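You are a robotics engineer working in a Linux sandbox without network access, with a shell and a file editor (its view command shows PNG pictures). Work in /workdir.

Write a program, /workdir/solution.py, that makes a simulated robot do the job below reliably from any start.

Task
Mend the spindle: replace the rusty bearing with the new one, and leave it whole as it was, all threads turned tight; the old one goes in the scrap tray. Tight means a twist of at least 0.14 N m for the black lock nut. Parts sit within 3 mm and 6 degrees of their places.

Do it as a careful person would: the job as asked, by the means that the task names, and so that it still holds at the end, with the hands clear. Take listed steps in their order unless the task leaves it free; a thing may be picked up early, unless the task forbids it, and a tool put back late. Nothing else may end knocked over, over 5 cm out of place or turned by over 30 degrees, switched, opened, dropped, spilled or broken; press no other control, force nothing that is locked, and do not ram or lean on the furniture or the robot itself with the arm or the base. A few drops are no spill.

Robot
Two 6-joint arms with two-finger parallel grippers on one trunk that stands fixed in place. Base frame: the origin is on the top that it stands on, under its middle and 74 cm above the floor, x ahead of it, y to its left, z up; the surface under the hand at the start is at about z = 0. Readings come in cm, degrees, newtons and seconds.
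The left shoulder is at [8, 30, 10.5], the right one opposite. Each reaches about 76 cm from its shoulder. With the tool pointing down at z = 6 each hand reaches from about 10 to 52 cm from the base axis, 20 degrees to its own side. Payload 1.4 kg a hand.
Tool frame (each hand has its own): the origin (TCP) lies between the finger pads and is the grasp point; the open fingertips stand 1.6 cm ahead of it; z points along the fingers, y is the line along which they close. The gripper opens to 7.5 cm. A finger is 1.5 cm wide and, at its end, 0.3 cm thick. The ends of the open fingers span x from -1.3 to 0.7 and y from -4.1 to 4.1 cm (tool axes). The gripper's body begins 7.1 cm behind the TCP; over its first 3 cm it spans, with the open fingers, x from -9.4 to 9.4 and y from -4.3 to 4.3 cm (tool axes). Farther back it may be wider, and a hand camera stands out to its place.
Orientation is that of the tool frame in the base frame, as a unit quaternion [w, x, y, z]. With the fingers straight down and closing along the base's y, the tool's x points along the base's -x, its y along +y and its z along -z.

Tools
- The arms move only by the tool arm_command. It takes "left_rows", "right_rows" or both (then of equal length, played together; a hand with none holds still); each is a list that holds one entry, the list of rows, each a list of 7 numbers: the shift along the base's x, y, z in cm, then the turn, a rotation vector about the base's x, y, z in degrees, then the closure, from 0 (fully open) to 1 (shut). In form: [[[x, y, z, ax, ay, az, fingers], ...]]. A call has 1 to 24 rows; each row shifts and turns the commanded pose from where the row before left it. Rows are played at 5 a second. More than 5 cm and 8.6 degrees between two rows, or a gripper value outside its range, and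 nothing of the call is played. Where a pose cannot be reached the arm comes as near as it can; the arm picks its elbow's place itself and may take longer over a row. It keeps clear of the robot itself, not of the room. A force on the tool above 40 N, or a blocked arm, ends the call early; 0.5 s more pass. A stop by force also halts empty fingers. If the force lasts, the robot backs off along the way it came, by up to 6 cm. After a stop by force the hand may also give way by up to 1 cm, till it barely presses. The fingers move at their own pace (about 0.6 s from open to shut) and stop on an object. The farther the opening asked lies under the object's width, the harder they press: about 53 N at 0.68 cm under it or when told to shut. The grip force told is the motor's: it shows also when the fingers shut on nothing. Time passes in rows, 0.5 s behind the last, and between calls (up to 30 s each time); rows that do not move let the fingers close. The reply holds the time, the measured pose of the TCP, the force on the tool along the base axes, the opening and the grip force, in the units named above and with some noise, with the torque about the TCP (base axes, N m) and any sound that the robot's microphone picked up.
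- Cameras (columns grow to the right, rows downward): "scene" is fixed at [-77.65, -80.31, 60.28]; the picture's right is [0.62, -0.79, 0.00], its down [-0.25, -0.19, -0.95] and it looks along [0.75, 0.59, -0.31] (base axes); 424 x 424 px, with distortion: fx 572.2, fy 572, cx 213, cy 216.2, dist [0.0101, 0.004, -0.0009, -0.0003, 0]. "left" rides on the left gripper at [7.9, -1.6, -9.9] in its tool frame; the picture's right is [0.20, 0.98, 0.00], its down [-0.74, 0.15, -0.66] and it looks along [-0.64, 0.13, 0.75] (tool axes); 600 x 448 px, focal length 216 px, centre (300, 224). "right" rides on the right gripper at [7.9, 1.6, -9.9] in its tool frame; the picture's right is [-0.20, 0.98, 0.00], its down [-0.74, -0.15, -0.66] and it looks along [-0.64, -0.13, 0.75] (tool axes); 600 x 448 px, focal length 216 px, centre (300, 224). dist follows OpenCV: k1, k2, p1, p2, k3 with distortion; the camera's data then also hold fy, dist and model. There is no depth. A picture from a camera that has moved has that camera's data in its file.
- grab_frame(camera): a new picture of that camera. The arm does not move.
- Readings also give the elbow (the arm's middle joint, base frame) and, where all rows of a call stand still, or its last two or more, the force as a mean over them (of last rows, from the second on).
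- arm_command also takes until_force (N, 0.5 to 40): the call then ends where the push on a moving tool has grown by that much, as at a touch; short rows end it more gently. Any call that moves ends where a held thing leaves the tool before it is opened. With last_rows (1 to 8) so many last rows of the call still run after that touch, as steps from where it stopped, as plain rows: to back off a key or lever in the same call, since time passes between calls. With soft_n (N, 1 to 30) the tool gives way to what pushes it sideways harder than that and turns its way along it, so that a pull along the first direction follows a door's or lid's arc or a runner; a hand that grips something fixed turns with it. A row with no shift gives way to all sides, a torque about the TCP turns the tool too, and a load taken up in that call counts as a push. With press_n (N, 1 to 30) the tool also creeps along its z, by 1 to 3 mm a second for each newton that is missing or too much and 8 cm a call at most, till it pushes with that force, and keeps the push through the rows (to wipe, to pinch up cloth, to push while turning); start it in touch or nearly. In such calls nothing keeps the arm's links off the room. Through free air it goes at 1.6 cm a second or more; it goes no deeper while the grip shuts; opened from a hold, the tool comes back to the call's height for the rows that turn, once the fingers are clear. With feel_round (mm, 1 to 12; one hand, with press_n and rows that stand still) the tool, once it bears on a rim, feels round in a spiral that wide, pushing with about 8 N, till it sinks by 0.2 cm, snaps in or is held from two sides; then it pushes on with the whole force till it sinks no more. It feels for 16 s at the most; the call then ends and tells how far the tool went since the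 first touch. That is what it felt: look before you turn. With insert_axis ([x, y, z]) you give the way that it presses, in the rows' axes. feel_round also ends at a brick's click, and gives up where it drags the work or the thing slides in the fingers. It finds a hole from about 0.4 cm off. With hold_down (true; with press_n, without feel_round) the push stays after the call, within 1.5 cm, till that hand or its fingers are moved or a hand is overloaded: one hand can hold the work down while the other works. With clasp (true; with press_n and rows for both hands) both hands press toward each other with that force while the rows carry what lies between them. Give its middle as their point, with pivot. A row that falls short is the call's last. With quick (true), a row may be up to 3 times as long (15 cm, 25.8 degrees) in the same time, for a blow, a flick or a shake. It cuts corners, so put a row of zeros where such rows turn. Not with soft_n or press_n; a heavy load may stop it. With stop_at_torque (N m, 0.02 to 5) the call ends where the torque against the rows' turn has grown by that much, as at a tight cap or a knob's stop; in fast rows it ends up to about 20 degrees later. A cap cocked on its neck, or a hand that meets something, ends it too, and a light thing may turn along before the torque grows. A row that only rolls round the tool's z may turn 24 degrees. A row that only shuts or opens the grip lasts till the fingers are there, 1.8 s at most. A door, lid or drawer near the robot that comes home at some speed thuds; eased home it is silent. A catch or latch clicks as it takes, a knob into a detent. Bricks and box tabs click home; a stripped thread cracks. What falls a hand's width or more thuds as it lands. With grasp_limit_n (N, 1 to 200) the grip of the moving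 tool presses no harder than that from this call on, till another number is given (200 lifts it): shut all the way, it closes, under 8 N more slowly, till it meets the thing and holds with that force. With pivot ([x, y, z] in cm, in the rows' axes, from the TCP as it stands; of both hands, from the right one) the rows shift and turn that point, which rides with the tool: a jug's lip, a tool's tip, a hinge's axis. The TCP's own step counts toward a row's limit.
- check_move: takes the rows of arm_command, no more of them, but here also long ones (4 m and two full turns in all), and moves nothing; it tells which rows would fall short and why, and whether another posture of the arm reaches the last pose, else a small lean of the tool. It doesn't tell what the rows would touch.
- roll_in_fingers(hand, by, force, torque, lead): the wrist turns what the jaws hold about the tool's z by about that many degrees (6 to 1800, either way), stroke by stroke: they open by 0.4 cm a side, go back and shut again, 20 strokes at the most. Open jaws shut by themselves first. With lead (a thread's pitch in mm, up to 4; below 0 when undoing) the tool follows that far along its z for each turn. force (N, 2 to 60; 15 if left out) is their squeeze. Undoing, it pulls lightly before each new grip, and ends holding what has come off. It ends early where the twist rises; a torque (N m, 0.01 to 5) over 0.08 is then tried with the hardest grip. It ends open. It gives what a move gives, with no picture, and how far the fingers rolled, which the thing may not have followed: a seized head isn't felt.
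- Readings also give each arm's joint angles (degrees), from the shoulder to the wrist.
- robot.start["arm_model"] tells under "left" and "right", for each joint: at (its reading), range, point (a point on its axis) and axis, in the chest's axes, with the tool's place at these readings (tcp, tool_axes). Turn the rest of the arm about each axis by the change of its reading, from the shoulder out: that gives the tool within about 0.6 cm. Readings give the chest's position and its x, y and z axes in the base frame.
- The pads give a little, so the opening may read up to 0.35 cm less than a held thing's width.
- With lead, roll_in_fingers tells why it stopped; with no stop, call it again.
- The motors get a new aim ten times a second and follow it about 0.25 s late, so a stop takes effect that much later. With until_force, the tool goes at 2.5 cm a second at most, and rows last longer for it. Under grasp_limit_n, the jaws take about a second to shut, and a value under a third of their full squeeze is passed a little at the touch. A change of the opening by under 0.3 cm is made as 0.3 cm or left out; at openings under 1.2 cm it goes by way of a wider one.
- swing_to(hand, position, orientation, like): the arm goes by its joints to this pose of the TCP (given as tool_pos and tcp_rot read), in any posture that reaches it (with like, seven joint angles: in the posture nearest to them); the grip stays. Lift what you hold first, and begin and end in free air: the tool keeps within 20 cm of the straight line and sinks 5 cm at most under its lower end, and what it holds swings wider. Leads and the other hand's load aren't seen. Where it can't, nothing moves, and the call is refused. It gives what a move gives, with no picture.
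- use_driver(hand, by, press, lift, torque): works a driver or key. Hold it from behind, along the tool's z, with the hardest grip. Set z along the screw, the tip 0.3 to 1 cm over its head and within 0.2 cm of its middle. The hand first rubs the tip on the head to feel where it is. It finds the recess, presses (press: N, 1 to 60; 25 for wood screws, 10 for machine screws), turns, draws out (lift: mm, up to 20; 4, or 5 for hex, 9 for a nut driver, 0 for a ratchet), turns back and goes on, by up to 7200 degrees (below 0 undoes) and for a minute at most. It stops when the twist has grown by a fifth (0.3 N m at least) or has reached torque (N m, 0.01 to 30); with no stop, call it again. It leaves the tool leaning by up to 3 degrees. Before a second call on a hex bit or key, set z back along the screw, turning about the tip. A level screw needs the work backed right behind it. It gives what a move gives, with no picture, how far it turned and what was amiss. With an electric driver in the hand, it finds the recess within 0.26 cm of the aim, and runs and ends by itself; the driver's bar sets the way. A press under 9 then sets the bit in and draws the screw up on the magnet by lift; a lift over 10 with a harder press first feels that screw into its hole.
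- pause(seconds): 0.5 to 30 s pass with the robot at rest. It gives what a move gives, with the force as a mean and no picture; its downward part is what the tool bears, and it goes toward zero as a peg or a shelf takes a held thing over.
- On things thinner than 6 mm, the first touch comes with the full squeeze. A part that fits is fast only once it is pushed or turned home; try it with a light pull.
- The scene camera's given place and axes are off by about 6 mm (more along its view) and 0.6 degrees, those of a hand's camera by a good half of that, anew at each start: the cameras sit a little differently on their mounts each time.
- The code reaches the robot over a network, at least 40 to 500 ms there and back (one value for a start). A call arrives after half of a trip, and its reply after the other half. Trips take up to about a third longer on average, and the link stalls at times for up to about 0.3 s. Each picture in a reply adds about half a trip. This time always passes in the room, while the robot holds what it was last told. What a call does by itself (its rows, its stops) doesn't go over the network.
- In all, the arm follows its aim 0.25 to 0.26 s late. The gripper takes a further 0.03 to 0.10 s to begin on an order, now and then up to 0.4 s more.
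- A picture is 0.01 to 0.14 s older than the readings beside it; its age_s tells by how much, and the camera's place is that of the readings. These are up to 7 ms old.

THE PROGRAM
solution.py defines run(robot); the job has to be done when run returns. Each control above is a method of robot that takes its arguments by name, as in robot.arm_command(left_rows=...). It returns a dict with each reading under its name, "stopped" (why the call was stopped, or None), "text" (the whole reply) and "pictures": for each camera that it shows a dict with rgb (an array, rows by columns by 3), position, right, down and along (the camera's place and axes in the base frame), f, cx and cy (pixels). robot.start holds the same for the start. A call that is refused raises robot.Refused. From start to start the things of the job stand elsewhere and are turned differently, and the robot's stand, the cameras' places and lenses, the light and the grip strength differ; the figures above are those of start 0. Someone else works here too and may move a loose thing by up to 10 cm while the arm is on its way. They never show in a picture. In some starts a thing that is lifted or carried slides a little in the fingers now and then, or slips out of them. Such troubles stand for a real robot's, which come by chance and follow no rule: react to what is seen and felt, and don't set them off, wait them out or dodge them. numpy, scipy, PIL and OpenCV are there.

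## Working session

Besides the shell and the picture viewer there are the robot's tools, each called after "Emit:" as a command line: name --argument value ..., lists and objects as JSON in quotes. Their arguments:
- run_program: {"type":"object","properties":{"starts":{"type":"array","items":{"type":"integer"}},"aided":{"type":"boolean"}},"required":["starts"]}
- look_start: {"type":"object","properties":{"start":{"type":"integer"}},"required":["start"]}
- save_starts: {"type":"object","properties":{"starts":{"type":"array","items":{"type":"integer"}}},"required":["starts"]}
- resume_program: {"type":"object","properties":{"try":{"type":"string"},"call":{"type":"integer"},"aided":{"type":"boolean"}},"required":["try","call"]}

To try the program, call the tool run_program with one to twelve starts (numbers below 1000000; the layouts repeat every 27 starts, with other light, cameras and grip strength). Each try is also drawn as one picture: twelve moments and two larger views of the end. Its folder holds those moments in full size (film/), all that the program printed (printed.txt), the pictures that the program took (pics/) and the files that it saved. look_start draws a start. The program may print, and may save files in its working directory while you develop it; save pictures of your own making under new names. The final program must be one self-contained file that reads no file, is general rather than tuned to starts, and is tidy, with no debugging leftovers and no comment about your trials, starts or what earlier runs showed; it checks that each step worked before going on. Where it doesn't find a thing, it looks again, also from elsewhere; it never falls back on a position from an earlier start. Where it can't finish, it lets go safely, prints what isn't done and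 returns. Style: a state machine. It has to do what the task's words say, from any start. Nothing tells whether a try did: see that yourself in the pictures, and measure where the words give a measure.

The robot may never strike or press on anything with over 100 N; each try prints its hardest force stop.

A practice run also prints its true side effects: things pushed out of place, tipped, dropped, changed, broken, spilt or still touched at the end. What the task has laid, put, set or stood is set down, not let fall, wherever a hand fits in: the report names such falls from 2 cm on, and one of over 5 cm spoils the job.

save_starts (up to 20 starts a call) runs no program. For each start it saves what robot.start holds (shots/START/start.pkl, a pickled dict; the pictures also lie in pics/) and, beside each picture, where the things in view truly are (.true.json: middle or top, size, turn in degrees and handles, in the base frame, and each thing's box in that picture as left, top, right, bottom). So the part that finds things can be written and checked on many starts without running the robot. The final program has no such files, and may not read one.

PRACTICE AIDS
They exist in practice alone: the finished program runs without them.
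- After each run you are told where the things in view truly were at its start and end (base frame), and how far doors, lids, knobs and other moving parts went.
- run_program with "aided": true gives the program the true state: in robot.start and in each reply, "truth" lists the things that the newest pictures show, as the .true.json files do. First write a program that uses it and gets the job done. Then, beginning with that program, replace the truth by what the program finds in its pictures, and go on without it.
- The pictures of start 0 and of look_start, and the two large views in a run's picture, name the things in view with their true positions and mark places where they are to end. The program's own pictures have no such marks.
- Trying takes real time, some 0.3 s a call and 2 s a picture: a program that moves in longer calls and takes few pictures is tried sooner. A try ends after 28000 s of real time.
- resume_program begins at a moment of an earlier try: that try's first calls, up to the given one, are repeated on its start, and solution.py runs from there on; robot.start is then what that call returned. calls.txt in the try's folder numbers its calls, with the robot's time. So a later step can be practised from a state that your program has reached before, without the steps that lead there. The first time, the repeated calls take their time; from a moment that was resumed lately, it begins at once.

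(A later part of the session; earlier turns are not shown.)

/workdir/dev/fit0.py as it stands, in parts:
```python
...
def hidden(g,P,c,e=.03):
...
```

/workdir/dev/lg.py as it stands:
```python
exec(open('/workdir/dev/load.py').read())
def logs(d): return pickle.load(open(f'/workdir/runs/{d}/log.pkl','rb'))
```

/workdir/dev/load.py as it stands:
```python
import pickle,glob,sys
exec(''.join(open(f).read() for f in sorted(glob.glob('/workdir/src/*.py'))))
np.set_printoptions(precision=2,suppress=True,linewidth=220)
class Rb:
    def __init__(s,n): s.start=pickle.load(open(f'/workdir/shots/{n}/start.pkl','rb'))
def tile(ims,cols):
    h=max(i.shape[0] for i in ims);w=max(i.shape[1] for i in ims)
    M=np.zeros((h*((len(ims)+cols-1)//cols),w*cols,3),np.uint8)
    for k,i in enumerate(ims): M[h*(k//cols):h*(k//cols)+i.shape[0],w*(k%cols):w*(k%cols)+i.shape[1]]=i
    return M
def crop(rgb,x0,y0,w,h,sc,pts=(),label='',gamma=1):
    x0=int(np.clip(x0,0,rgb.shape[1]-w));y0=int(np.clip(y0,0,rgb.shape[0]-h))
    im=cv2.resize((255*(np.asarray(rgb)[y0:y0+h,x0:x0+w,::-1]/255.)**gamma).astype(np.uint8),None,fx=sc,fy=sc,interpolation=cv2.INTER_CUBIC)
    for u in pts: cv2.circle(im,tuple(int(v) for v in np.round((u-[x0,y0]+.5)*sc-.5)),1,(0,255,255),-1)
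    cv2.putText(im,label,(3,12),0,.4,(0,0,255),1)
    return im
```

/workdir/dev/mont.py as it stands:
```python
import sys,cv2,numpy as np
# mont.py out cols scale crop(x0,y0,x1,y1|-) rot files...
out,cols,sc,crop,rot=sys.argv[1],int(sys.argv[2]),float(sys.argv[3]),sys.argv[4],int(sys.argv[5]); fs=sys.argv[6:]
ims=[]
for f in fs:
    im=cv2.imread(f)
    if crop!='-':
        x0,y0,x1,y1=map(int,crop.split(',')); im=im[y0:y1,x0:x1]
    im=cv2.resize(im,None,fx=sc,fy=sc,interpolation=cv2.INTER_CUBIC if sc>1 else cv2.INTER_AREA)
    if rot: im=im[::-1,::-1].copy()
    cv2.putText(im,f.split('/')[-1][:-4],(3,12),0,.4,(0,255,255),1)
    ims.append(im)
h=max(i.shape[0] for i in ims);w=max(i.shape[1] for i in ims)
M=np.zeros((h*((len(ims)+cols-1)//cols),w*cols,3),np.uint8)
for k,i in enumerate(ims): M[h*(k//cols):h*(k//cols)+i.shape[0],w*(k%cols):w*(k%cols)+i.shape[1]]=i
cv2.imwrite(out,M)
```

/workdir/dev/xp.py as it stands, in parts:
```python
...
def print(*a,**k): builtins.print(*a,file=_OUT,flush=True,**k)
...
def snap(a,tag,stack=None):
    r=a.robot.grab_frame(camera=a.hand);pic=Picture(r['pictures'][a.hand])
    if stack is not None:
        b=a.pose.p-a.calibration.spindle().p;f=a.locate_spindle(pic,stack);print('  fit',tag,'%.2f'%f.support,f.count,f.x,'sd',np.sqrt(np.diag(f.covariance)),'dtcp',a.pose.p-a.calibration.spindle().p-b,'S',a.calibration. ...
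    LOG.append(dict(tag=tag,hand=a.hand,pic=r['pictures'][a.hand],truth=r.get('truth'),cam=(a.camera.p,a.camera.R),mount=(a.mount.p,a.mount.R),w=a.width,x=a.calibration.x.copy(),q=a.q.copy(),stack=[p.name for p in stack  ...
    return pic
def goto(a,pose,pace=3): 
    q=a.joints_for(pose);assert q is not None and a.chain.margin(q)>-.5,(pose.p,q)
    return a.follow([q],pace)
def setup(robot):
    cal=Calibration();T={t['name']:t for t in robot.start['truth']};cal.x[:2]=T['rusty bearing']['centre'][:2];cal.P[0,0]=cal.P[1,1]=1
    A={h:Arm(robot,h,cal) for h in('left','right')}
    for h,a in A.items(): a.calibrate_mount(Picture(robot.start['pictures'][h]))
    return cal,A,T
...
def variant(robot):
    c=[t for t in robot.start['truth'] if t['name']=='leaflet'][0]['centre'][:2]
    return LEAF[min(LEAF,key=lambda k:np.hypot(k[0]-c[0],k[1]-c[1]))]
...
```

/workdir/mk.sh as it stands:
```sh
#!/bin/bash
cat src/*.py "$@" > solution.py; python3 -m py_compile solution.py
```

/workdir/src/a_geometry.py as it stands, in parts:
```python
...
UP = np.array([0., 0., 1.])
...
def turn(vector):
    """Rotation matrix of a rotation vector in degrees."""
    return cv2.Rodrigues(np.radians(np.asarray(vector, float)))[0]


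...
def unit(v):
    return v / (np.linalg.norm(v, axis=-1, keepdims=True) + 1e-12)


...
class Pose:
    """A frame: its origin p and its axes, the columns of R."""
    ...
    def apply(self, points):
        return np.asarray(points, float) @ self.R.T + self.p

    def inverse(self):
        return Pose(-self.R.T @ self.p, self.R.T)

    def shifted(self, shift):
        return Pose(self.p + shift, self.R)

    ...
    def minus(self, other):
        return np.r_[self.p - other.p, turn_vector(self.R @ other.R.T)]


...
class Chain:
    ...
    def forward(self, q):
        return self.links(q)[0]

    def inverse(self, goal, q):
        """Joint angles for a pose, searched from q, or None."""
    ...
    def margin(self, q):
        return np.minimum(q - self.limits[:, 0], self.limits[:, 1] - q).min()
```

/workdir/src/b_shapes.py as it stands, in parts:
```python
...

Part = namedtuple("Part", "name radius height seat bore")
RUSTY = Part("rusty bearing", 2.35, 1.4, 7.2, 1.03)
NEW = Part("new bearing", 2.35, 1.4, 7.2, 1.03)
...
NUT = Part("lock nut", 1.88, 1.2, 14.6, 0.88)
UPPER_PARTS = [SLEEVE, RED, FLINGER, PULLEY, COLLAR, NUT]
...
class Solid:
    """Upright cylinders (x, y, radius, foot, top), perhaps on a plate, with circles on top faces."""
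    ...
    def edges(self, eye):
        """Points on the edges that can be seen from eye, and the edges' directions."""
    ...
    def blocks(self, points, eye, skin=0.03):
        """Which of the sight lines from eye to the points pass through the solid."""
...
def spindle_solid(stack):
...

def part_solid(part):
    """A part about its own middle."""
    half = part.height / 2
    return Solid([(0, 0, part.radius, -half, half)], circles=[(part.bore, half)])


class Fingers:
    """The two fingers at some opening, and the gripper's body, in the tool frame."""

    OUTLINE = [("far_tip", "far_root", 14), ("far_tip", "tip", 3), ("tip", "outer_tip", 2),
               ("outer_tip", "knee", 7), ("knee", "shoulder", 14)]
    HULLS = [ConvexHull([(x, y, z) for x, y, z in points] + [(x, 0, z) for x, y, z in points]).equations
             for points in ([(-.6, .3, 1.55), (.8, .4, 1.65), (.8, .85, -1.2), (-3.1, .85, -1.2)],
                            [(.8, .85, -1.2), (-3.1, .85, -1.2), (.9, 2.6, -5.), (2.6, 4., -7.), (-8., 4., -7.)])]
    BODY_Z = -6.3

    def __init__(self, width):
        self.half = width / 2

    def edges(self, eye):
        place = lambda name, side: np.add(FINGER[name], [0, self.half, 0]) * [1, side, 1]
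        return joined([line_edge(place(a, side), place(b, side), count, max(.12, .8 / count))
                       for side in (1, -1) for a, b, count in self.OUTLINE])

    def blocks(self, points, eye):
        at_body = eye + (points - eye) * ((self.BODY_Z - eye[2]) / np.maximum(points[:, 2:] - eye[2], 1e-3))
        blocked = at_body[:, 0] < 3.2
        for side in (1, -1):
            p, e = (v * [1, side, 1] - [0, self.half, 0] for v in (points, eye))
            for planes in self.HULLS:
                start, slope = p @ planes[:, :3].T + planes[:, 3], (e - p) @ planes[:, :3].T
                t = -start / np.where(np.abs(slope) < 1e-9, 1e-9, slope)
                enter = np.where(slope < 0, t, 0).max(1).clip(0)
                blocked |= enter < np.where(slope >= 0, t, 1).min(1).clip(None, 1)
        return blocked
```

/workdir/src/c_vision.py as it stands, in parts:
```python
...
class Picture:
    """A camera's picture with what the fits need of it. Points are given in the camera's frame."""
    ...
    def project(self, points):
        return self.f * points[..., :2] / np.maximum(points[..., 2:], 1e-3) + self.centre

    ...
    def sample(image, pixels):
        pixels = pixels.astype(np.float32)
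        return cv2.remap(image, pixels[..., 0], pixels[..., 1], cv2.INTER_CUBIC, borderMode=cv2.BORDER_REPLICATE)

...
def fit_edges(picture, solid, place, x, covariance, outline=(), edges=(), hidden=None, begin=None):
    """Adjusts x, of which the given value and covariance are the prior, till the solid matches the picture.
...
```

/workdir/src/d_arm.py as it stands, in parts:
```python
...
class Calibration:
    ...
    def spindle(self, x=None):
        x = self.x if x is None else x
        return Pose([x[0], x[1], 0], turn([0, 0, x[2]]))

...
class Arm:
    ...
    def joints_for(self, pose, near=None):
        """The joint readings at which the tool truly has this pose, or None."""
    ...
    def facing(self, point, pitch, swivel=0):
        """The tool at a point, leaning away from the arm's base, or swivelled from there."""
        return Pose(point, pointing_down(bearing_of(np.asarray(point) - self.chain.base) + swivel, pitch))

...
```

```bash
cd /workdir; cat runs/013_start0/log.txt | cut -c1-900; head -45 runs/013_start4/log.txt | sed 's/cmd.*\] q/q/'
```

```text
{'stopped': None, 'text': "left hand would fall short: row 2 (row 2: the arm would meet the robot's body; short by 7.7 cm and 0.0 degrees; no clear posture reaches the last pose from here; it does with the tool turned by [21.0, 21.0, 0.0] degrees about the base axes)", 'left hand would fall short': "row 2 (row 2: the arm would meet the robot's body; short by 7.7 cm and 0.0 degrees; no clear posture reaches the last pose from here; it does with the tool turned by [21.0, 21.0, 0.0] degrees about the base axes)", 'truth': [{'name': 'new bearing', 'centre': [24.2, 21.0, 0.7], 'size': [4.7, 4.7, 1.4], 'yaw': 67.0, 'tilt': 0, 'foot_top_z': [0.0, 1.4]}, {'name': 'steel spacer sleeve', 'centre': [14.0,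 -5.0, 9.3], 'size': [3.0, 3.0, 1.4], 'yaw': -90.0, 'tilt': 0, 'foot_top_z': [8.6, 10.0]}, {'name': 'red bearing', 'centre': [14.0, -5.0, 10.6], 'size': [4.2, 4.2, 1.2], 'yaw': -90.0, 'tilt': 0, 'f
0 0  11:X 13:X 15:X 17:. 19:. 21:. 23:. 25:.
0 30  11:. 13:. 15:. 17:. 19:. 21:. 23:. 25:.
0 -30  11:X 13:X 15:X 17:. 19:. 21:. 23:. 25:.
0 60  11:X 13:. 15:. 17:. 19:. 21:. 23:. 25:.
0 -60  11:X 13:X 15:. 17:. 19:. 21:. 23:. 25:.
0 90  11:X 13:X 15:. 17:. 19:. 21:. 23:. 25:.
0 -90  11:X 13:X 15:X 17:. 19:. 21:. 23:. 25:.
12 0  11:X 13:X 15:X 17:X 19:X 21:. 23:. 25:.
12 30  11:X 13:. 15:. 17:. 19:. 21:. 23:. 25:.
12 -30  11:X 13:X 15:X 17:X 19:. 21:. 23:. 25:.
12 60  11:X 13:X 15:. 17:. 19:. 21:. 23:. 25:.
12 -60  11:X 13:X 15:. 17:. 19:. 21:. 23:. 25:.
12 90  11:S 13:X 15:. 17:. 19:. 21:. 23:. 25:.
12 -90  11:S 13:X 15:. 17:. 19:. 21:. 23:. 25:.
{'stopped': None, 'text': "left hand would fall short: row 2 (row 2: the arm would meet the robot's body; short by 7.2 cm and 0.0 degrees; no clear posture reaches the last pose from here; it does with the tool turned by [14.0, 1.0, 4.0] degrees about the base axes)", 'left hand would fall short': "row 2 (row 2: the arm would meet the robot's body; short by 7.2 cm and 0.0 degrees; no clear posture reaches the last pose from here; it does with the tool turned by [14.0, 1.0, 4.0] degrees about the base axes)", 'truth': [{'name': 'new bearing', 'centre': [24.2, 21.0, 0.7], 'size': [4.7, 4.7, 1.4], 'yaw': 67.0, 'tilt': 0, 'foot_top_z': [0.0, 1.4]}, {'name': 'steel spacer sleeve', 'centre': [14.0, -5.0, 9.3], 'size': [3.0, 3.0, 1.4], 'yaw': -90.0, 'tilt': 0, 'foot_top_z': [8.6, 10.0]}, {'name': 'red bearing', 'centre': [14.0, -5.0, 10.6], 'size': [4.2, 4.2, 1.2], 'yaw': -90.0, 'tilt': 0, 'foo
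25 0  11:X 13:X 15:X 17:X 19:X 21:X 23:. 25:.
25 30  11:X 13:. 15:. 17:. 19:. 21:. 23:. 25:.
25 -30  11:X 13:X 15:X 17:X 19:. 21:. 23:. 25:.
25 60  11:X 13:X 15:. 17:. 19:. 21:. 23:. 25:.
25 -60  11:X 13:X 15:. 17:. 19:. 21:. 23:. 25:.
25 90  11:S 13:S 15:S 17:. 19:. 21:. 23:. 25:.
25 -90  11:S 13:S 15:S 17:. 19:. 21:. 23:. 25:.
0 jump q [-0.61 -0.52  0.92  0.15 -1.4   0.01] lag [-0.04  0.34  0.75  0.51 -0.24 -0.02]
0 step q [-0.47 -0.4   1.23  0.31 -1.37  0.12] lag [-0.03  0.37  0.58  0.2  -0.12  0.02]
1 step q [-0.44 -0.43  1.4   0.18 -1.36  0.15] lag [0.08 0.56 0.56 0.18 0.02 0.14]
2 step q [-0.34 -0.31  1.49  0.29 -1.31  0.14] lag [ 0.14  0.59  0.62 -0.08  0.12  0.3 ]
3 step q [-0.26  0.16  1.77  0.35 -1.22  0.1 ] lag [ 0.21  0.27  0.5  -0.29  0.18  0.49]
4 step q [-0.13  0.21  1.81  0.29 -1.28  0.49] lag [ 0.23  0.36  0.61 -0.38  0.39  0.26]
5 step q [-0.12  0.25  1.96  0.26 -1.26  0.5 ] lag [ 0.37  0.48  0.6  -0.5   0.52  0.4 ]
6 step q [-0.09  0.22  1.97  0.27 -1.25  0.52] lag [ 0.19  0.35  0.44 -0.36  0.36  0.22]
7 step q [-0.17  0.31  1.83  0.41 -1.35  0.46] lag [ 0.12  0.11  0.43 -0.35  0.31  0.14]
8 step q [-0.31  0.26  2.24  0.06 -1.37  0.49] lag [ 0.1   0.02 -0.13  0.15  0.18 -0.05]
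9 step q [-0.39  0.24  2.24  0.08 -1.4   0.42] lag [ 0.03 -0.12 -0.28  0.28  0.06 -0.12]
10 jump q [-0.06  0.22  1.88  0.2   0.26 -1.  ] lag [ 0.3   0.02 -0.3   0.12  0.25 -0.49]
10 step q [ 0.17  0.24  1.77  0.28  0.28 -1.11] lag [ 0.22 -0.16 -0.05  0.19  0.38 -0.24]
11 step q [ 0.3   0.19  1.87  0.23  0.34 -0.98] lag [ 0.24 -0.25  0.01  0.38  0.48 -0.21]
12 step q [ 0.46  0.2   2.28  0.37  0.51 -0.95] lag [ 0.23 -0.42 -0.25  0.4   0.45 -0.09]
13 step q [ 0.49  0.19  2.22  0.44  0.52 -0.92] lag [ 0.35 -0.56 -0.04  0.48  0.59  0.03]
14 step q [ 0.87  0.16  2.33  0.43  0.83 -1.03] lag [ 0.12 -0.68 -0.    0.63  0.43  0.28]
15 step q [ 0.84 -0.02  2.47  0.4   0.74 -1.03] lag [ 0.3  -0.65  0.01  0.82  0.67  0.44]
16 step q [ 0.84  0.07  2.35  0.5   0.82 -1.05] lag [ 0.15 -0.59 -0.03  0.57  0.44  0.31]
17 step q [ 0.81  0.06  2.38  0.49  0.81 -1.08] lag [ 0.04 -0.42 -0.2   0.43  0.3   0.19]
18 step q [ 0.71  0.02  2.29  0.54  0.72 -0.99] lag [-0.02 -0.23 -0.27  0.23  0.24 -0.05]
19 step q [ 0.58  0.11  2.13  0.62  0.67 -1.11] lag [-0.04 -0.17 -0.25  0.    0.14 -0.08]
20 jump q [-0.12 -0.04 -0.58 -0.04  0.64 -0.52] lag [-0.21 -0.84 -0.07 -0.64 -0.26  0.41]
20 step q [ 0.03 -0.23 -0.71 -0.39  0.84 -0.25] lag [-0.21 -0.8  -0.1  -0.43 -0.31  0.29]
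21 step q [ 0.   -0.27 -1.39 -0.49  0.76 -0.25] lag [-0.03 -0.91  0.43 -0.48 -0.08  0.44]
22 step q [ 0.15 -0.28 -1.39 -0.65  0.84 -0.02] lag [-0.03 -1.05  0.28 -0.48 -0.01  0.36]
23 step q [ 0.16 -0.24 -1.48 -0.6   0.88  0.13] lag [ 0.11 -1.24  0.22 -0.67  0.1   0.36]
24 step q [ 0.24 -0.49 -1.62 -0.8   0.99  0.36] lag [ 0.18 -1.14  0.21 -0.62  0.14  0.28]
25 step q [ 0.2  -0.55 -1.71 -0.82  0.94  0.26] lag [ 0.37 -1.23  0.16 -0.76  0.34  0.53]
26 step q [ 0.24 -0.89 -1.41 -1.27  0.94  0.39] lag [ 0.18 -0.74  0.01 -0.16  0.19  0.25]
27 step q [ 0.17 -0.8  -1.37 -1.22  0.94  0.39] lag [ 0.1  -0.68  0.11 -0.05  0.04  0.1 ]
28 step q [ 0.05 -1.02 -1.13 -1.01  1.02  0.42] lag [ 0.07 -0.31  0.02 -0.11 -0.19 -0.08]
29 step q [ 0.08 -0.93 -1.22 -0.93  0.92  0.31] lag [-0.11 -0.25  0.26 -0.04 -0.24 -0.12]
30 jump q [-0.75  0.51 -2.19 -0.35  0.55 -1.11] lag [-0.15  0.26  0.07  0.01 -0.34 -0.38]
30 step q [-0.54  1.07 -2.84 -0.5   0.66 -1.1 ] lag [-0.05  0.01  0.42 -0.14 -0.15 -0.09]
31 step q [-0.45  1.06 -2.83 -0.5   0.7  -1.02] lag [ 0.16  0.31  0.11 -0.44  0.11  0.13]
32 step q [-0.12  1.36 -3.1  -0.72  0.92 -1.08] lag [ 0.13  0.31  0.08 -0.53  0.19  0.49]
33 step q [ 0.17  1.59 -3.31 -0.74  1.08 -0.73] lag [ 0.14  0.39 -0.01 -0.8   0.33  0.45]
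34 step q [ 0.4   2.17 -3.77 -0.68  1.22 -0.46] lag [ 0.21  0.11  0.15 -1.17  0.49  0.48]
35 step q [ 0.53  2.14 -3.75 -1.5   1.23 -0.24] lag [ 0.37  0.44 -0.16 -0.65  0.78  0.55]
36 step q [ 0.49  1.9  -3.39 -1.78  1.2  -0.27] lag [ 0.11  0.37 -0.22 -0.07  0.51  0.29]
37 step q [ 0.27  2.07 -3.7  -1.41  1.23 -0.34] lag [ 0.04 -0.09  0.39 -0.14  0.18  0.05]
38 step q [ 0.21  2.   -3.34 -1.03  1.1  -0.37] lag [-0.2  -0.32  0.32 -0.22  0.01 -0.22]
39 step q [ 0.04  2.1  -3.6  -0.77  1.13 -0.46] lag [-0.34 -0.72  0.88 -0.17 -0.32 -0.42]
40 jump q [ 0.74 -0.07 -1.48 -0.5   1.07  0.58] lag [ 0.22 -0.91  0.68  0.3  -0.32  0.27]
```

```bash
cd /workdir; grep "  fit" runs/012_start0/log.txt | sed 's/  */ /g' | cut -c1-150 | awk 'NR>8' | awk 'NR%3==0' | head -24; python3 - <<'EOF'
exec(open('dev/lg.py').read())
L=logs('012_start0')
ALLP={p.name:p for p in [RUSTY,NEW]+UPPER_PARTS}
ims=[]
for e in L:
    if e['tag'] in('close:flinger ring','down:rusty bearing'):
        pic=Picture(e['pic']);cam=Pose(*e['cam']);x=e['x'];sp=Pose([x[0],x[1],0],turn([0,0,x[2]]))
        st=[ALLP[n] for n in e['stack']] if e['tag'][0]=='d' else []
        P,_=spindle_solid(st).edges((sp.inverse()@cam).p)
        u=pic.project((cam.inverse()@sp).apply(P));u=np.array([599,447])-u
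        ims.append(crop(e['pic']['rgb'][::-1,::-1],150,148,300,300,2.8,u,label=e['tag'],gamma=.75))
cv2.imwrite('/tmp/m.png',tile(ims,2))
EOF
```

```text
 fit up:lock nut 0.75 619 [ 0. -0.01 -0.03 -0. -0.06 -0.05] sd [0.03 0.03 0.02 0.06 0.06 0.12] dtcp [-0. -0.02 -0.02] S [14.38 -5.36 -0.21]
 fit up:thrust collar 0.75 629 [-0.04 -0.03 -0.03 -0.03 -0.05 -0.09] sd [0.03 0.03 0.02 0.07 0.06 0.12] dtcp [-0.05 -0.04 -0.02] S [14.37 -5.34 -0.19]
 fit up:toothed pulley 0.75 555 [ 0.01 0.02 0.01 -0.01 0.01 0.11] sd [0.03 0.03 0.02 0.07 0.07 0.12] dtcp [0.03 0.03 0.01] S [14.36 -5.33 -0.16]
 fit up:flinger ring 0.74 535 [-0.04 -0. 0.04 -0.01 -0.07 0.01] sd [0.03 0.03 0.03 0.07 0.07 0.12] dtcp [-0.03 -0. 0.04] S [14.35 -5.32 -0.16]
 fit up:red bearing 0.79 517 [-0.04 0. 0.03 0.02 0.04 -0.06] sd [0.03 0.03 0.03 0.07 0.07 0.12] dtcp [-0.06 0. 0.03] S [14.35 -5.31 -0.16]
 fit up:spacer sleeve 0.79 465 [-0.05 -0. 0.03 -0.04 0.05 -0.07] sd [0.03 0.03 0.03 0.07 0.07 0.13] dtcp [-0.07 -0.01 0.03] S [14.35 -5.31 -0.16]
 fit up:rusty bearing 0.69 510 [-0.02 -0.03 -0.03 -0.04 0.08 0.02] sd [0.03 0.04 0.03 0.08 0.07 0.12] dtcp [-0.03 -0.03 -0.04] S [14.29 -5.39 -0.2 ]
 fit let:new bearing 0.65 479 [ 0.07 -0.01 -0.07 0.04 -0.08 -0.25] sd [0.03 0.02 0.02 0.09 0.08 0.1 ] dtcp [ 0.03 -0.03 -0.07] S [14.3 -5.39 -0.22]
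 fit close:spacer sleeve 0.63 475 [-0.07 -0.03 -0.01 -0. -0.07 -0.17] sd [0.04 0.03 0.03 0.07 0.08 0.12] dtcp [-0.09 -0.04 -0. ] S [14.31 -5.39 -0.24]
 fit hover:red bearing 0.62 511 [-0.01 0. 0.02 0.01 0.02 0.09] sd [0.04 0.03 0.03 0.07 0.07 0.13] dtcp [0. 0.01 0.01] S [14.37 -5.4 -0.39]
 fit on:red bearing 0.59 524 [-0.09 -0.01 0.05 -0.02 0. -0.11] sd [0.03 0.03 0.02 0.07 0.06 0.12] dtcp [-0.1 -0.02 0.05] S [14.36 -5.4 -0.38]
 fit let:flinger ring 0.54 594 [-0.02 -0.02 -0.05 0.09 -0.01 -0.06] sd [0.03 0.03 0.02 0.07 0.07 0.12] dtcp [-0.03 -0.02 -0.06] S [14.36 -5.4 -0.38]
 fit close:toothed pulley 0.53 553 [-0. -0.01 0.01 -0.01 0.07 0.04] sd [0.03 0.03 0.03 0.07 0.07 0.13] dtcp [-0. -0.01 0.01] S [14.37 -5.4 -0.4 ]
 fit hover:thrust collar 0.51 599 [ 0.01 0.01 0. 0.03 -0.01 0.03] sd [0.04 0.03 0.03 0.07 0.07 0.13] dtcp [ 0.01 0.01 -0. ] S [14.37 -5.4 -0.41]
 fit on:thrust collar 0.50 602 [-0.01 -0. 0.04 -0.04 -0.02 0. ] sd [0.03 0.03 0.03 0.06 0.06 0.12] dtcp [-0.01 -0. 0.04] S [14.38 -5.4 -0.42]
 fit let:lock nut 0.52 652 [-0.05 -0.01 0.02 0.01 0.13 -0.1 ] sd [0.03 0.03 0.02 0.07 0.06 0.13] dtcp [-0.08 -0.02 0.01] S [14.37 -5.4 -0.41]
 fit sw 0.43 718 [ 0.13 0.05 0.01 0.16 -0.13 -0.28] sd [0.03 0.03 0.04 0.07 0.07 0.13] dtcp [0. 0. 0.] S [14.4 -5.43 -0.33]
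```

View /tmp/m.png

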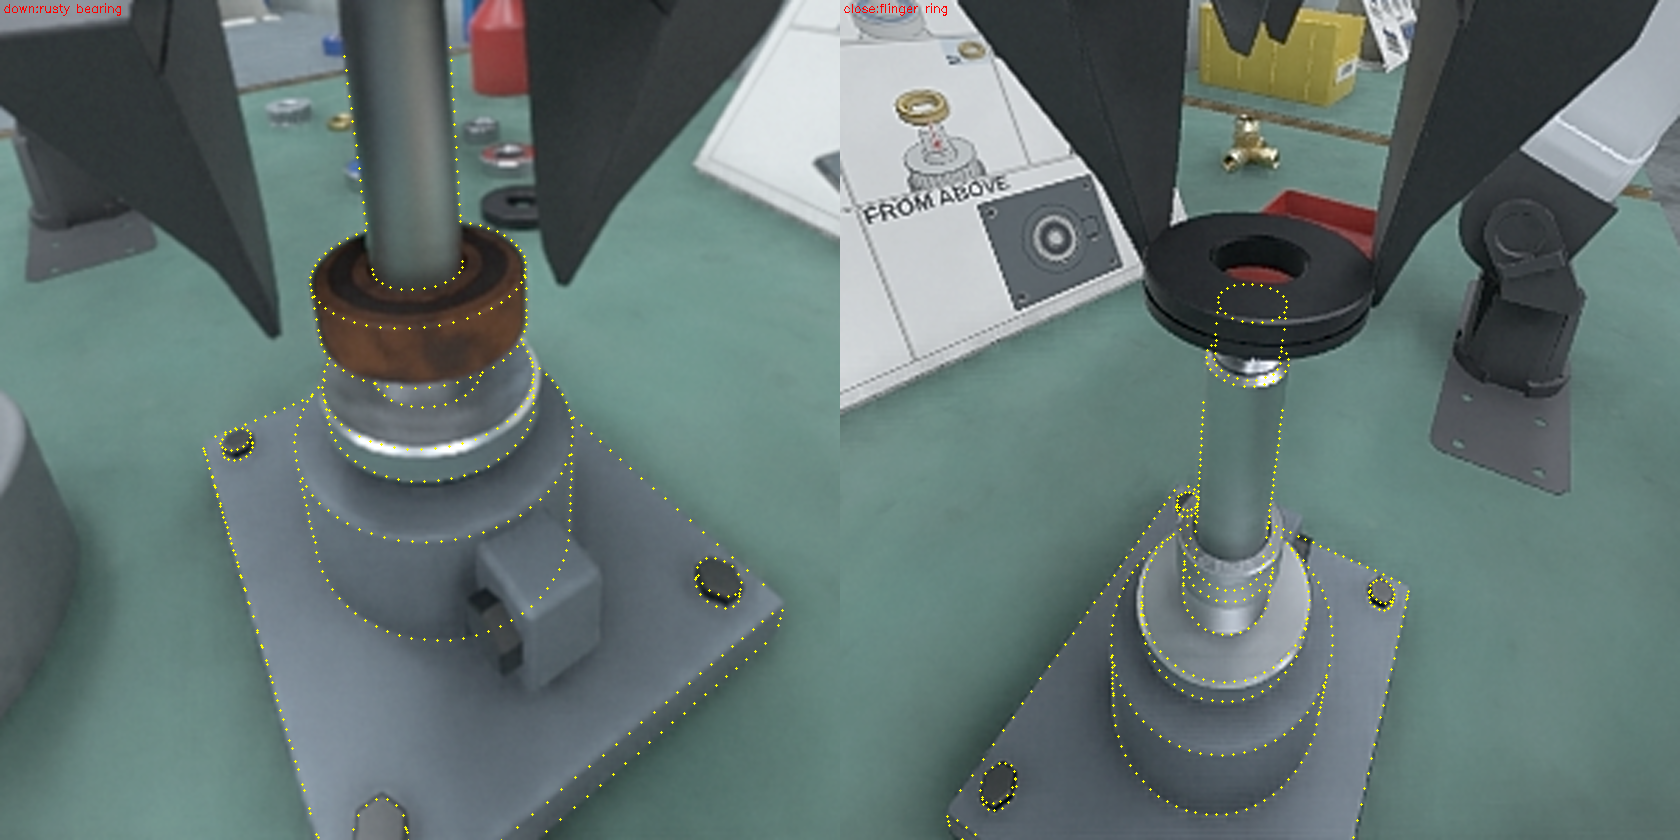

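```bash
cd /workdir; python3 - <<'EOF'
exec(open('dev/lg.py').read())
ALLP={p.name:p for p in [RUSTY,NEW]+UPPER_PARTS}
ims=[]
for run in ('012_start0','012_start18'):
  for e in logs(run):
    k=e['tag'].split(':')
    if k[0]=='down':
        p=ALLP[k[1]];top=p.seat+p.height+(.9 if p is NUT else 0)
        pic=Picture(e['pic']);cam=Pose(*e['cam']);S=np.r_[e['x'][:2],top]
        d=unit((S-cam.p)*[1,1,0]);l=np.cross(UP,d)
        g=(np.arange(250)-124.5)/42
        P=S+g[None,:,None]*-l+g[:,None,None]*-d
        im=pic.sample(pic.rgb,pic.project(cam.inverse().apply(P)))
        im=(255*(im.clip(0,255)/255)**.7).astype(np.uint8)[...,::-1].copy()
        for r in (p.radius,p.bore):
            for a in np.radians(np.arange(0,360,15)): cv2.circle(im,(int(round(124.5+42*r*np.cos(a))),int(round(124.5+42*r*np.sin(a)))),1,(0,255,255),-1)
        ims.append(im)
cv2.imwrite('/tmp/m.png',tile(ims,7))
EOF
```

```text
(no output)
```

View /tmp/m.png

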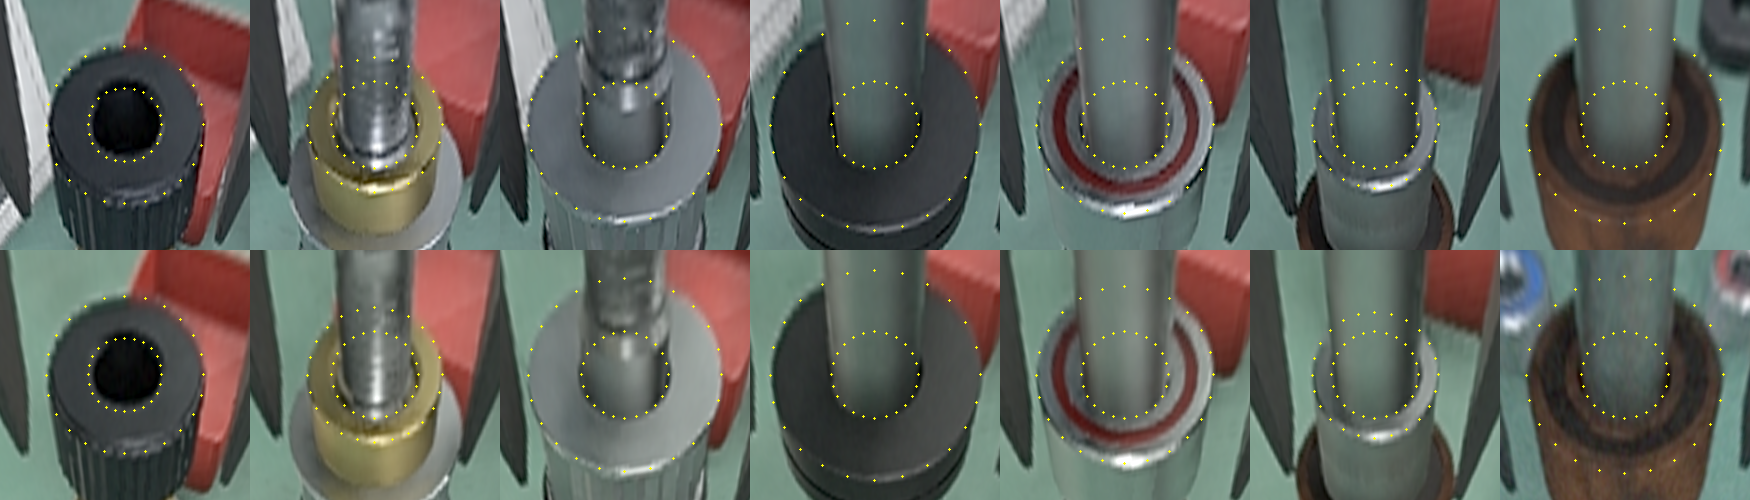

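```bash
cd /workdir; python3 - <<'EOF'
s=open('src/b_shapes.py').read()
a=s.index('Part = namedtuple');b=s.index('UPPER_PARTS')
s=s[:a]+'''# seat: height of its underside on the spindle. band: the radii between which its top face has its colour.
Part = namedtuple("Part", "name radius height seat bore colour band")
RUSTY = Part("rusty bearing", 2.35, 1.4, 7.2, 1.02, "rust", (1.42, 1.98))
NEW = Part("new bearing", 2.35, 1.4, 7.2, 1.02, "blue", (1.42, 1.98))
SLEEVE = Part("spacer sleeve", 1.5, 1.4, 8.6, 1.04, "grey", (1.1, 1.45))
RED = Part("red bearing", 2.1, 1.2, 10.0, 1.02, "red", (1.42, 1.73))
FLINGER = Part("flinger ring", 2.5, 0.9, 11.2, 1.04, "black", (1.1, 2.45))
PULLEY = Part("toothed pulley", 2.3, 1.6, 12.1, 1.04, "grey", (1.1, 2.25))
COLLAR = Part("thrust collar", 1.6, 0.8, 13.7, 1.04, "brass", (1.1, 1.55))
NUT = Part("lock nut", 1.88, 1.2, 14.6, 0.84, "black", (0.9, 1.8))
'''+s[b:]
a=s.index('def part_solid');b=s.index('class Fingers')
s=s[:a]+'''def part_solid(part):
    """A part about its own middle."""
    half = part.height / 2
    seal = [(radius, half) for radius in part.band] if part.band[0] > part.bore + .2 else []
    return Solid([(0, 0, part.radius - .02, .03 - half, half - .03)], circles=[(part.bore, half - .02)] + seal)


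'''+s[b:]
open('src/b_shapes.py','w').write(s)
EOF
cat > dev/p1.py <<'EOF'
exec(open('/workdir/dev/lg.py').read())
ALLP={p.name:p for p in [RUSTY,NEW]+UPPER_PARTS}
TN={'lock nut':'nut','thrust collar':'collar','toothed pulley':'pulley','flinger ring':'flinger','red bearing':'red bearing','spacer sleeve':'sleeve','rusty bearing':'rusty','new bearing':'new bearing'}
def field(pic):
    gx,gy=(cv2.Sobel(pic.channels,cv2.CV_32F,*d,ksize=3)/8 for d in ((1,0),(0,1)))
    xx,yy,xy=(cv2.GaussianBlur(v.sum(2),(0,0),.7) for v in (gx*gx,gy*gy,gx*gy))
    return np.dstack([xx-yy,2*xy])/(xx+yy+3.**2)[...,None]
def rate(pic,F,part,centres,R,hidden):
    mid=centres.mean(0);P,D=part_solid(part).edges(-R.T@mid);P,D=P@R.T,D@R.T
    k=~hidden(P+mid);P,D=P[k],D[k]
    u=pic.project(centres[:,None]+P);t=unit(pic.project(mid+P+.01*D)-pic.project(mid+P))
    w=np.c_[t[:,1]**2-t[:,0]**2,-2*t[:,0]*t[:,1]]
    u=u.astype(np.float32)
    return (cv2.remap(F,u[...,0],u[...,1],cv2.INTER_LINEAR)*w).sum(2).mean(1)
if __name__=='__main__':
  ims=[]
  for run in sys.argv[1:]:
    for e in logs(run):
        k=e['tag'].split(':')
        if k[0] not in('high','low','left'): continue
        p=ALLP[k[1]];t=[t for t in e['truth'] if TN[p.name] in t['name']]
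        if not t: continue
        pic=Picture(e['pic']);F=field(pic);cam=Pose(*e['cam']);inv=cam.inverse();mount=Pose(*e['mount'])
        hid=lambda P:Fingers(e['w']).blocks(mount.apply(P),mount.p)
        c=np.array(t[0]['centre']);g=np.arange(-2.4,2.41,.12)
        G=np.array(np.meshgrid(g,g,[-.6,-.3,0,.3])).reshape(3,-1).T+c
        s=rate(pic,F,p,inv.apply(G),inv.R,hid);b=G[s.argmax()]
        f=fit_edges(pic,part_solid(p),lambda x:inv@Pose(x),np.r_[b[:2],c[2]],np.diag([1,1,.4])**2,(),(1.5,1.2,1,1),hid,b)
        a=np.radians(np.arange(0,360,10));r=np.mean(p.band)
        col=np.median(pic.sample(pic.rgb,pic.project(inv.apply(f.x+np.c_[r*np.cos(a),r*np.sin(a),0*a+p.height/2]))[None])[0],0)
        bench=np.median(pic.rgb[pic.bench>.9],0)
        print(run[4:],'%-20s'%e['tag'],'%.2f'%s.max(),'%.2f'%f.support,f.x-c,'col',col.astype(int),'bench',bench.astype(int))
EOF
export OMP_NUM_THREADS=1 OPENBLAS_NUM_THREADS=1; python3 dev/p1.py 012_start0 012_start12 012_start18 | sort -k1,1 -k3,3 -s
```

```text
start0 left:red bearing     0.83 0.80 [ 0.12 -0.16 -0.18] col [120  31  29] bench [ 72 102  96]
start0 left:rusty bearing   0.85 0.89 [ 0.13 -0.71  0.07] col [44 40 39] bench [ 87 124 116]
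start0 high:new bearing     0.83 0.82 [ 0.32  0.07 -0.12] col [ 29  74 153] bench [ 76 106 101]
start0 low:new bearing      0.81 0.80 [ 0.23  0.   -0.11] col [ 23  63 136] bench [ 75 104  98]
start0 high:red bearing     0.85 0.82 [ 0.25 -0.23 -0.26] col [137  41  39] bench [ 78 109 102]
start0 low:red bearing      0.82 0.77 [ 0.14 -0.24 -0.23] col [105  27  26] bench [ 71 100  94]
start0 left:thrust collar   0.85 0.80 [ 0.03 -0.07 -0.13] col [102  99  64] bench [ 80 114 108]
start0 high:thrust collar   0.89 0.90 [ 0.07  0.05 -0.17] col [119 114  73] bench [ 80 114 107]
start0 low:thrust collar    0.82 0.83 [ 0.08  0.04 -0.17] col [93 90 59] bench [ 77 110 104]
start0 left:lock nut        0.77 0.68 [ 0.16  0.08 -0.25] col [20 24 28] bench [ 70 100  94]
start0 high:lock nut        0.76 0.77 [ 0.2   0.08 -0.3 ] col [26 30 36] bench [ 75 107 101]
start0 low:lock nut         0.79 0.68 [ 0.19  0.1  -0.26] col [21 25 29] bench [ 72 102  97]
start0 left:toothed pulley  0.90 0.82 [-0.03  0.03 -0.18] col [ 92 105 114] bench [ 78 112 106]
start0 high:toothed pulley  0.93 0.89 [ 0.    0.15 -0.14] col [116 130 141] bench [ 83 118 111]
start0 low:toothed pulley   0.90 0.77 [ 0.02  0.1  -0.13] col [ 88 101 110] bench [ 78 112 106]
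start0 left:flinger ring    0.84 0.83 [ 0.23 -0.01 -0.21] col [35 38 40] bench [ 76 107 101]
start0 high:flinger ring    0.84 0.85 [ 0.26 -0.15 -0.21] col [32 35 38] bench [ 74 104  98]
start0 low:flinger ring     0.85 0.83 [ 0.18 -0.21 -0.2 ] col [39 42 44] bench [ 80 113 106]
start0 left:spacer sleeve   0.79 0.79 [ 0.06 -0.05 -0.23] col [81 92 97] bench [71 99 94]
start0 high:spacer sleeve   0.81 0.82 [ 0.12 -0.08 -0.26] col [ 98 108 113] bench [ 78 108 102]
start0 low:spacer sleeve    0.78 0.76 [ 0.04 -0.22 -0.19] col [78 89 93] bench [69 97 91]
start12 left:red bearing     0.83 0.76 [-0.26 -0.   -0.02] col [119  33  28] bench [ 78 106  93]
start12 left:rusty bearing   0.00 0.00 [-2.4 -2.4  0. ] col [106 151 136] bench [100 144 127]
start12 high:new bearing     0.11 0.13 [ 0.8  -1.25 -0.  ] col [59 60 60] bench [ 86 118 103]
start12 low:new bearing      0.13 0.13 [ 1.09 -1.13  0.05] col [56 58 57] bench [ 82 112  98]
start12 left:thrust collar   0.87 0.77 [-0.37 -0.02 -0.21] col [156 137  78] bench [ 82 113  98]
start12 left:lock nut        0.78 0.75 [-0.24  0.02 -0.24] col [36 39 40] bench [ 79 108  94]
start12 left:toothed pulley  0.89 0.73 [-0.48  0.   -0.18] col [111 115 113] bench [ 85 116 102]
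start12 left:flinger ring    0.81 0.75 [-0.56 -0.07 -0.19] col [30 32 33] bench [ 87 120 105]
start12 left:spacer sleeve   0.72 0.76 [-0.36 -0.06 -0.09] col [107 112 107] bench [ 78 107  93]
start18 left:red bearing     0.83 0.79 [ 0.59 -0.05 -0.13] col [111  32  25] bench [ 82 112  95]
start18 left:rusty bearing   0.82 0.89 [ 0.17 -0.31  0.09] col [40 38 37] bench [ 81 121 111]
start18 high:new bearing     0.83 0.82 [0.7  0.31 0.01] col [ 32  74 139] bench [ 90 123 105]
start18 low:new bearing      0.83 0.74 [0.7  0.3  0.04] col [ 29  68 129] bench [ 85 116  99]
start18 left:thrust collar   0.86 0.77 [ 0.87  0.2  -0.05] col [120 111  62] bench [ 91 125 107]
start18 left:lock nut        0.77 0.69 [ 0.94  0.17 -0.11] col [28 32 32] bench [ 86 118 100]
start18 left:toothed pulley  0.90 0.77 [ 0.85  0.4  -0.07] col [101 110 107] bench [ 93 129 110]
start18 left:flinger ring    0.83 0.75 [ 0.86  0.57 -0.15] col [30 33 32] bench [ 88 122 104]
start18 left:spacer sleeve   0.77 0.71 [ 0.61  0.02 -0.16] col [ 93 103  97] bench [ 87 119 101]
```

```bash
cd /workdir; cat > dev/e9.py <<'EOF'
def grip_pose(a,xy,bottom,pitch=25,swivel=0):
    R=a.facing([xy[0],xy[1],0],pitch,swivel).R
    low=min((R@[.54,0,1.61])[2],(R@[-.64,0,1.45])[2])
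    return Pose(np.r_[xy[:2]-(R@[.1,0,1.45])[:2],bottom-low],R)
def experiment(robot):
    v=variant(robot);cal,A,T=setup(robot);a=A['left' if v!=2 else 'right'];S=cal.spindle().p
    for b in A.values():
        b.closure=0.;goto(b,b.facing([24,np.sign(b.chain.base[1])*29,19],15))
    bear=np.radians({0:-38,1:-90,2:20}[v])
    goto(a,a.facing(a.chain.base+[22*np.cos(bear),22*np.sin(bear),8],0))
    for pit in (-30,-20,-10,0,12,25):
        s='%3d '%pit
        for sw in (-60,-30,0,20,40,60,90):
            best='--'
            for r in (14,12,10,9,8):
                g=grip_pose(a,a.chain.base[:2]+r*np.array([np.cos(bear),np.sin(bear)]),-.5,pit,sw);q=a.joints_for(g)
                c=a.chain.forward(a.command);up=g.shifted([0,0,4])
                rep=robot.check_move(**{a.hand+'_rows':[[[*map(float,up.minus(c)),0.1],[0,0,-4.,0,0,0,0.1]]]})
                if 'fall short' in rep['text']: break
                best='%2d%s'%(r,'' if q is not None and a.chain.margin(q)>2 else '!')
            s+=' %d:%-4s'%(sw,best)
        print(s)
    for r,z,pit in ((13,14,3),(11,14,3),(12,16,6),(17,21,18)):
        print(r,z,pit,goto(a,a.facing(a.chain.base+[r*np.cos(bear),r*np.sin(bear),z],pit)),a.reply['text'][-200:] if 'reach' in a.reply['text'] else '');snap(a,'view')
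EOF
./mk.sh dev/xp.py dev/e9.py
```

```text
(no output)
```

Emit:
run_program --starts '[0,1,2]' --aided true

```text
start 0: the program ran to its end; ended at 42 s after 112 calls; force stops 0; side effects: none; picture: runs/014_start0/film.png
truly, at the start (base frame, cm): new bearing middle [24.2, 21.0, 0.7], turned 67.0 degrees; steel spacer sleeve middle [14.0, -5.0, 9.3], turned -90.0 degrees; red bearing middle [14.0, -5.0, 10.6], turned -90.0 degrees; black flinger ring middle [14.0, -5.0, 11.7], turned -90.0 degrees; toothed pulley middle [14.0, -5.0, 12.9], turned -90.0 degrees; brass thrust collar middle [14.0, -5.0, 14.1], turned -90.0 degrees; black lock nut middle [14.0, -5.0, 15.2], turned -90.0 degrees; rusty bearing middle [14.0, -5.0, 7.9], turned -90.0 degrees; scrap top [21.0, -35.0, 0.4], turned -90.0 degrees; oil can middle [47.0, 40.0, 9.3], turned -90.0 degrees; scrap tray middle [21.0, -35.0, 1.5], turned -90.0 degrees; leaflet middle [44.6, -13.8, 13.3], turned -106.0 degrees; yellow-marked valve body middle [34.5, -53.0, 2.5], turned -90.0 degrees
truly, at the end (base frame, cm): new bearing middle [24.2, 21.0, 0.7], turned 67.0 degrees; steel spacer sleeve middle [14.0, -5.0, 9.3], turned -90.0 degrees; red bearing middle [14.0, -5.0, 10.6], turned -90.0 degrees; black flinger ring middle [14.0, -5.0, 11.7], turned -90.0 degrees; toothed pulley middle [14.0, -5.0, 12.9], turned -90.0 degrees; brass thrust collar middle [14.0, -5.0, 14.1], turned -90.0 degrees; black lock nut middle [14.0, -5.0, 15.2], turned -90.0 degrees; rusty bearing middle [14.0, -5.0, 7.9], turned -90.0 degrees; scrap top [21.0, -35.0, 0.4], turned -90.0 degrees; scrap tray middle [21.0, -35.0, 1.5], turned -90.0 degrees; leaflet middle [44.6, -13.8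, 13.3], turned -106.0 degrees; yellow-marked valve body middle [34.5, -53.0, 2.5], turned -90.0 degrees; oil can middle [47.0, 40.0, 9.3], turned -90.0 degrees

start 1: the program ran to its end; ended at 30 s after 58 calls; force stops 0; side effects: none; picture: runs/014_start1/film.png
truly, at the start (base frame, cm): new bearing middle [7.5, 8.2, 0.7], turned 159.0 degrees; steel spacer sleeve middle [14.0, -5.0, 9.3], turned -90.0 degrees; red bearing middle [14.0, -5.0, 10.6], turned -90.0 degrees; black flinger ring middle [14.0, -5.0, 11.7], turned -90.0 degrees; toothed pulley middle [14.0, -5.0, 12.9], turned -90.0 degrees; brass thrust collar middle [14.0, -5.0, 14.1], turned -90.0 degrees; black lock nut middle [14.0, -5.0, 15.2], turned -90.0 degrees; rusty bearing middle [14.0, -5.0, 7.9], turned -90.0 degrees; scrap top [21.0, -35.0, 0.4], turned -90.0 degrees; oil can middle [47.0, 40.0, 9.3], turned -90.0 degrees; scrap tray middle [21.0, -35.0, 1.5], turned -90.0 degrees; leaflet middle [45.0, -8.4, 13.3], turned -102.0 degrees; yellow-marked valve body middle [34.5, -53.0, 2.5], turned -90.0 degrees
truly, at the end (base frame, cm): new bearing middle [7.5, 8.2, 0.7], turned 159.0 degrees; steel spacer sleeve middle [14.0, -5.0, 9.3], turned -90.0 degrees; red bearing middle [14.0, -5.0, 10.6], turned -90.0 degrees; black flinger ring middle [14.0, -5.0, 11.7], turned -90.0 degrees; toothed pulley middle [14.0, -5.0, 12.9], turned -90.0 degrees; rusty bearing middle [14.0, -5.0, 7.9], turned -90.0 degrees; scrap top [21.0, -35.0, 0.4], turned -90.0 degrees; scrap tray middle [21.0, -35.0, 1.5], turned -90.0 degrees; leaflet middle [45.0, -8.4, 13.3], turned -102.0 degrees; yellow-marked valve body middle [34.5, -53.0, 2.5], turned -90.0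 degrees

start 2: the program ran to its end; ended at 38 s after 107 calls; force stops 0; side effects: none; picture: runs/014_start2/film.png
truly, at the start (base frame, cm): new bearing middle [5.1, 15.5, 0.7], turned 68.0 degrees; steel spacer sleeve middle [14.0, -5.0, 9.3], turned -90.0 degrees; red bearing middle [14.0, -5.0, 10.6], turned -90.0 degrees; black flinger ring middle [14.0, -5.0, 11.7], turned -90.0 degrees; toothed pulley middle [14.0, -5.0, 12.9], turned -90.0 degrees; brass thrust collar middle [14.0, -5.0, 14.1], turned -90.0 degrees; black lock nut middle [14.0, -5.0, 15.2], turned -90.0 degrees; rusty bearing middle [14.0, -5.0, 7.9], turned -90.0 degrees; scrap top [21.0, -35.0, 0.4], turned -90.0 degrees; oil can middle [47.0, 40.0, 9.3], turned -90.0 degrees; scrap tray middle [21.0, -35.0, 1.5], turned -90.0 degrees; yellow-marked valve body middle [34.5, -53.0, 2.5], turned -90.0 degrees; leaflet middle [43.7, 6.1, 13.3], turned -95.0 degrees
truly, at the end (base frame, cm): new bearing middle [5.1, 15.5, 0.7], turned 68.0 degrees; steel spacer sleeve middle [14.0, -5.0, 9.3], turned -90.0 degrees; red bearing middle [14.0, -5.0, 10.6], turned -90.0 degrees; black flinger ring middle [14.0, -5.0, 11.7], turned -90.0 degrees; toothed pulley middle [14.0, -5.0, 12.9], turned -90.0 degrees; brass thrust collar middle [14.0, -5.0, 14.1], turned -90.0 degrees; black lock nut middle [14.0, -5.0, 15.2], turned -90.0 degrees; rusty bearing middle [14.0, -5.0, 7.9], turned -90.0 degrees; scrap top [21.0, -35.0, 0.4], turned -90.0 degrees; scrap tray middle [21.0, -35.0, 1.5], turned -90.0 degrees; oil can middle [47.0, 40.0, 9.3], turned -90.0 degrees; leaflet middle [43.7, 6.1, 13.3], turned -95.0 degrees; yellow-marked valve body middle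 [34.5, -53.0, 2.5], turned -90.0 degrees
```

```bash
cd /workdir; cat runs/014_start*/log.txt | cut -c1-300; python3 dev/mont.py /tmp/m.png 4 .7 - 1 $(for s in 0 1 2; do ls runs/014_start$s/pics/*.png | tail -4; done)
```

```text
-30  -60:14   -30:12   0:10   20: 8   40: 8   60: 8   90:12  
-20  -60:14   -30:14   0:12   20:10   40: 8   60:10   90:14  
-10  -60:14   -30:--   0:--   20:12   40: 8   60:12   90:14  
  0  -60:14   -30:--   0:--   20:14   40:10   60:12   90:14  
 12  -60:14   -30:--   0:--   20:--   40:12   60:14   90:14  
 25  -60:--   -30:--   0:--   20:--   40:14   60:--   90:--  
13 14 3 True 
11 14 3 True 
12 16 6 True 
17 21 18 True 
-30  -60:--   -30:--   0:--   20:--   40:14   60:--   90:--  
-20  -60:--   -30:--   0:--   20:--   40:14   60:--   90:--  
-10  -60:--   -30:--   0:--   20:--   40:14   60:--   90:--  
  0  -60:--   -30:--   0:--   20:14   40:14   60:--   90:--  
 12  -60:--   -30:--   0:--   20:--   40:--   60:--   90:--  
 25  -60:--   -30:--   0:--   20:--   40:--   60:--   90:--  
13 14 3 True 
11 14 3 True 
12 16 6 True 
17 21 18 True 
-30  -60: 8   -30: 8   0:10   20:12   40:12   60:12   90:14  
-20  -60:10   -30: 9   0:12   20:14   40:14   60:12   90:14  
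-10  -60:12   -30:10   0:--   20:--   40:14   60:12   90:14  
  0  -60:12   -30:12   0:--   20:--   40:14   60:14   90:14  
 12  -60:14   -30:14   0:--   20:--   40:--   60:14   90:14  
 25  -60:--   -30:14   0:--   20:--   40:--   60:--   90:14  
13 14 3 True 
11 14 3 True 
12 16 6 True 
17 21 18 True 
```

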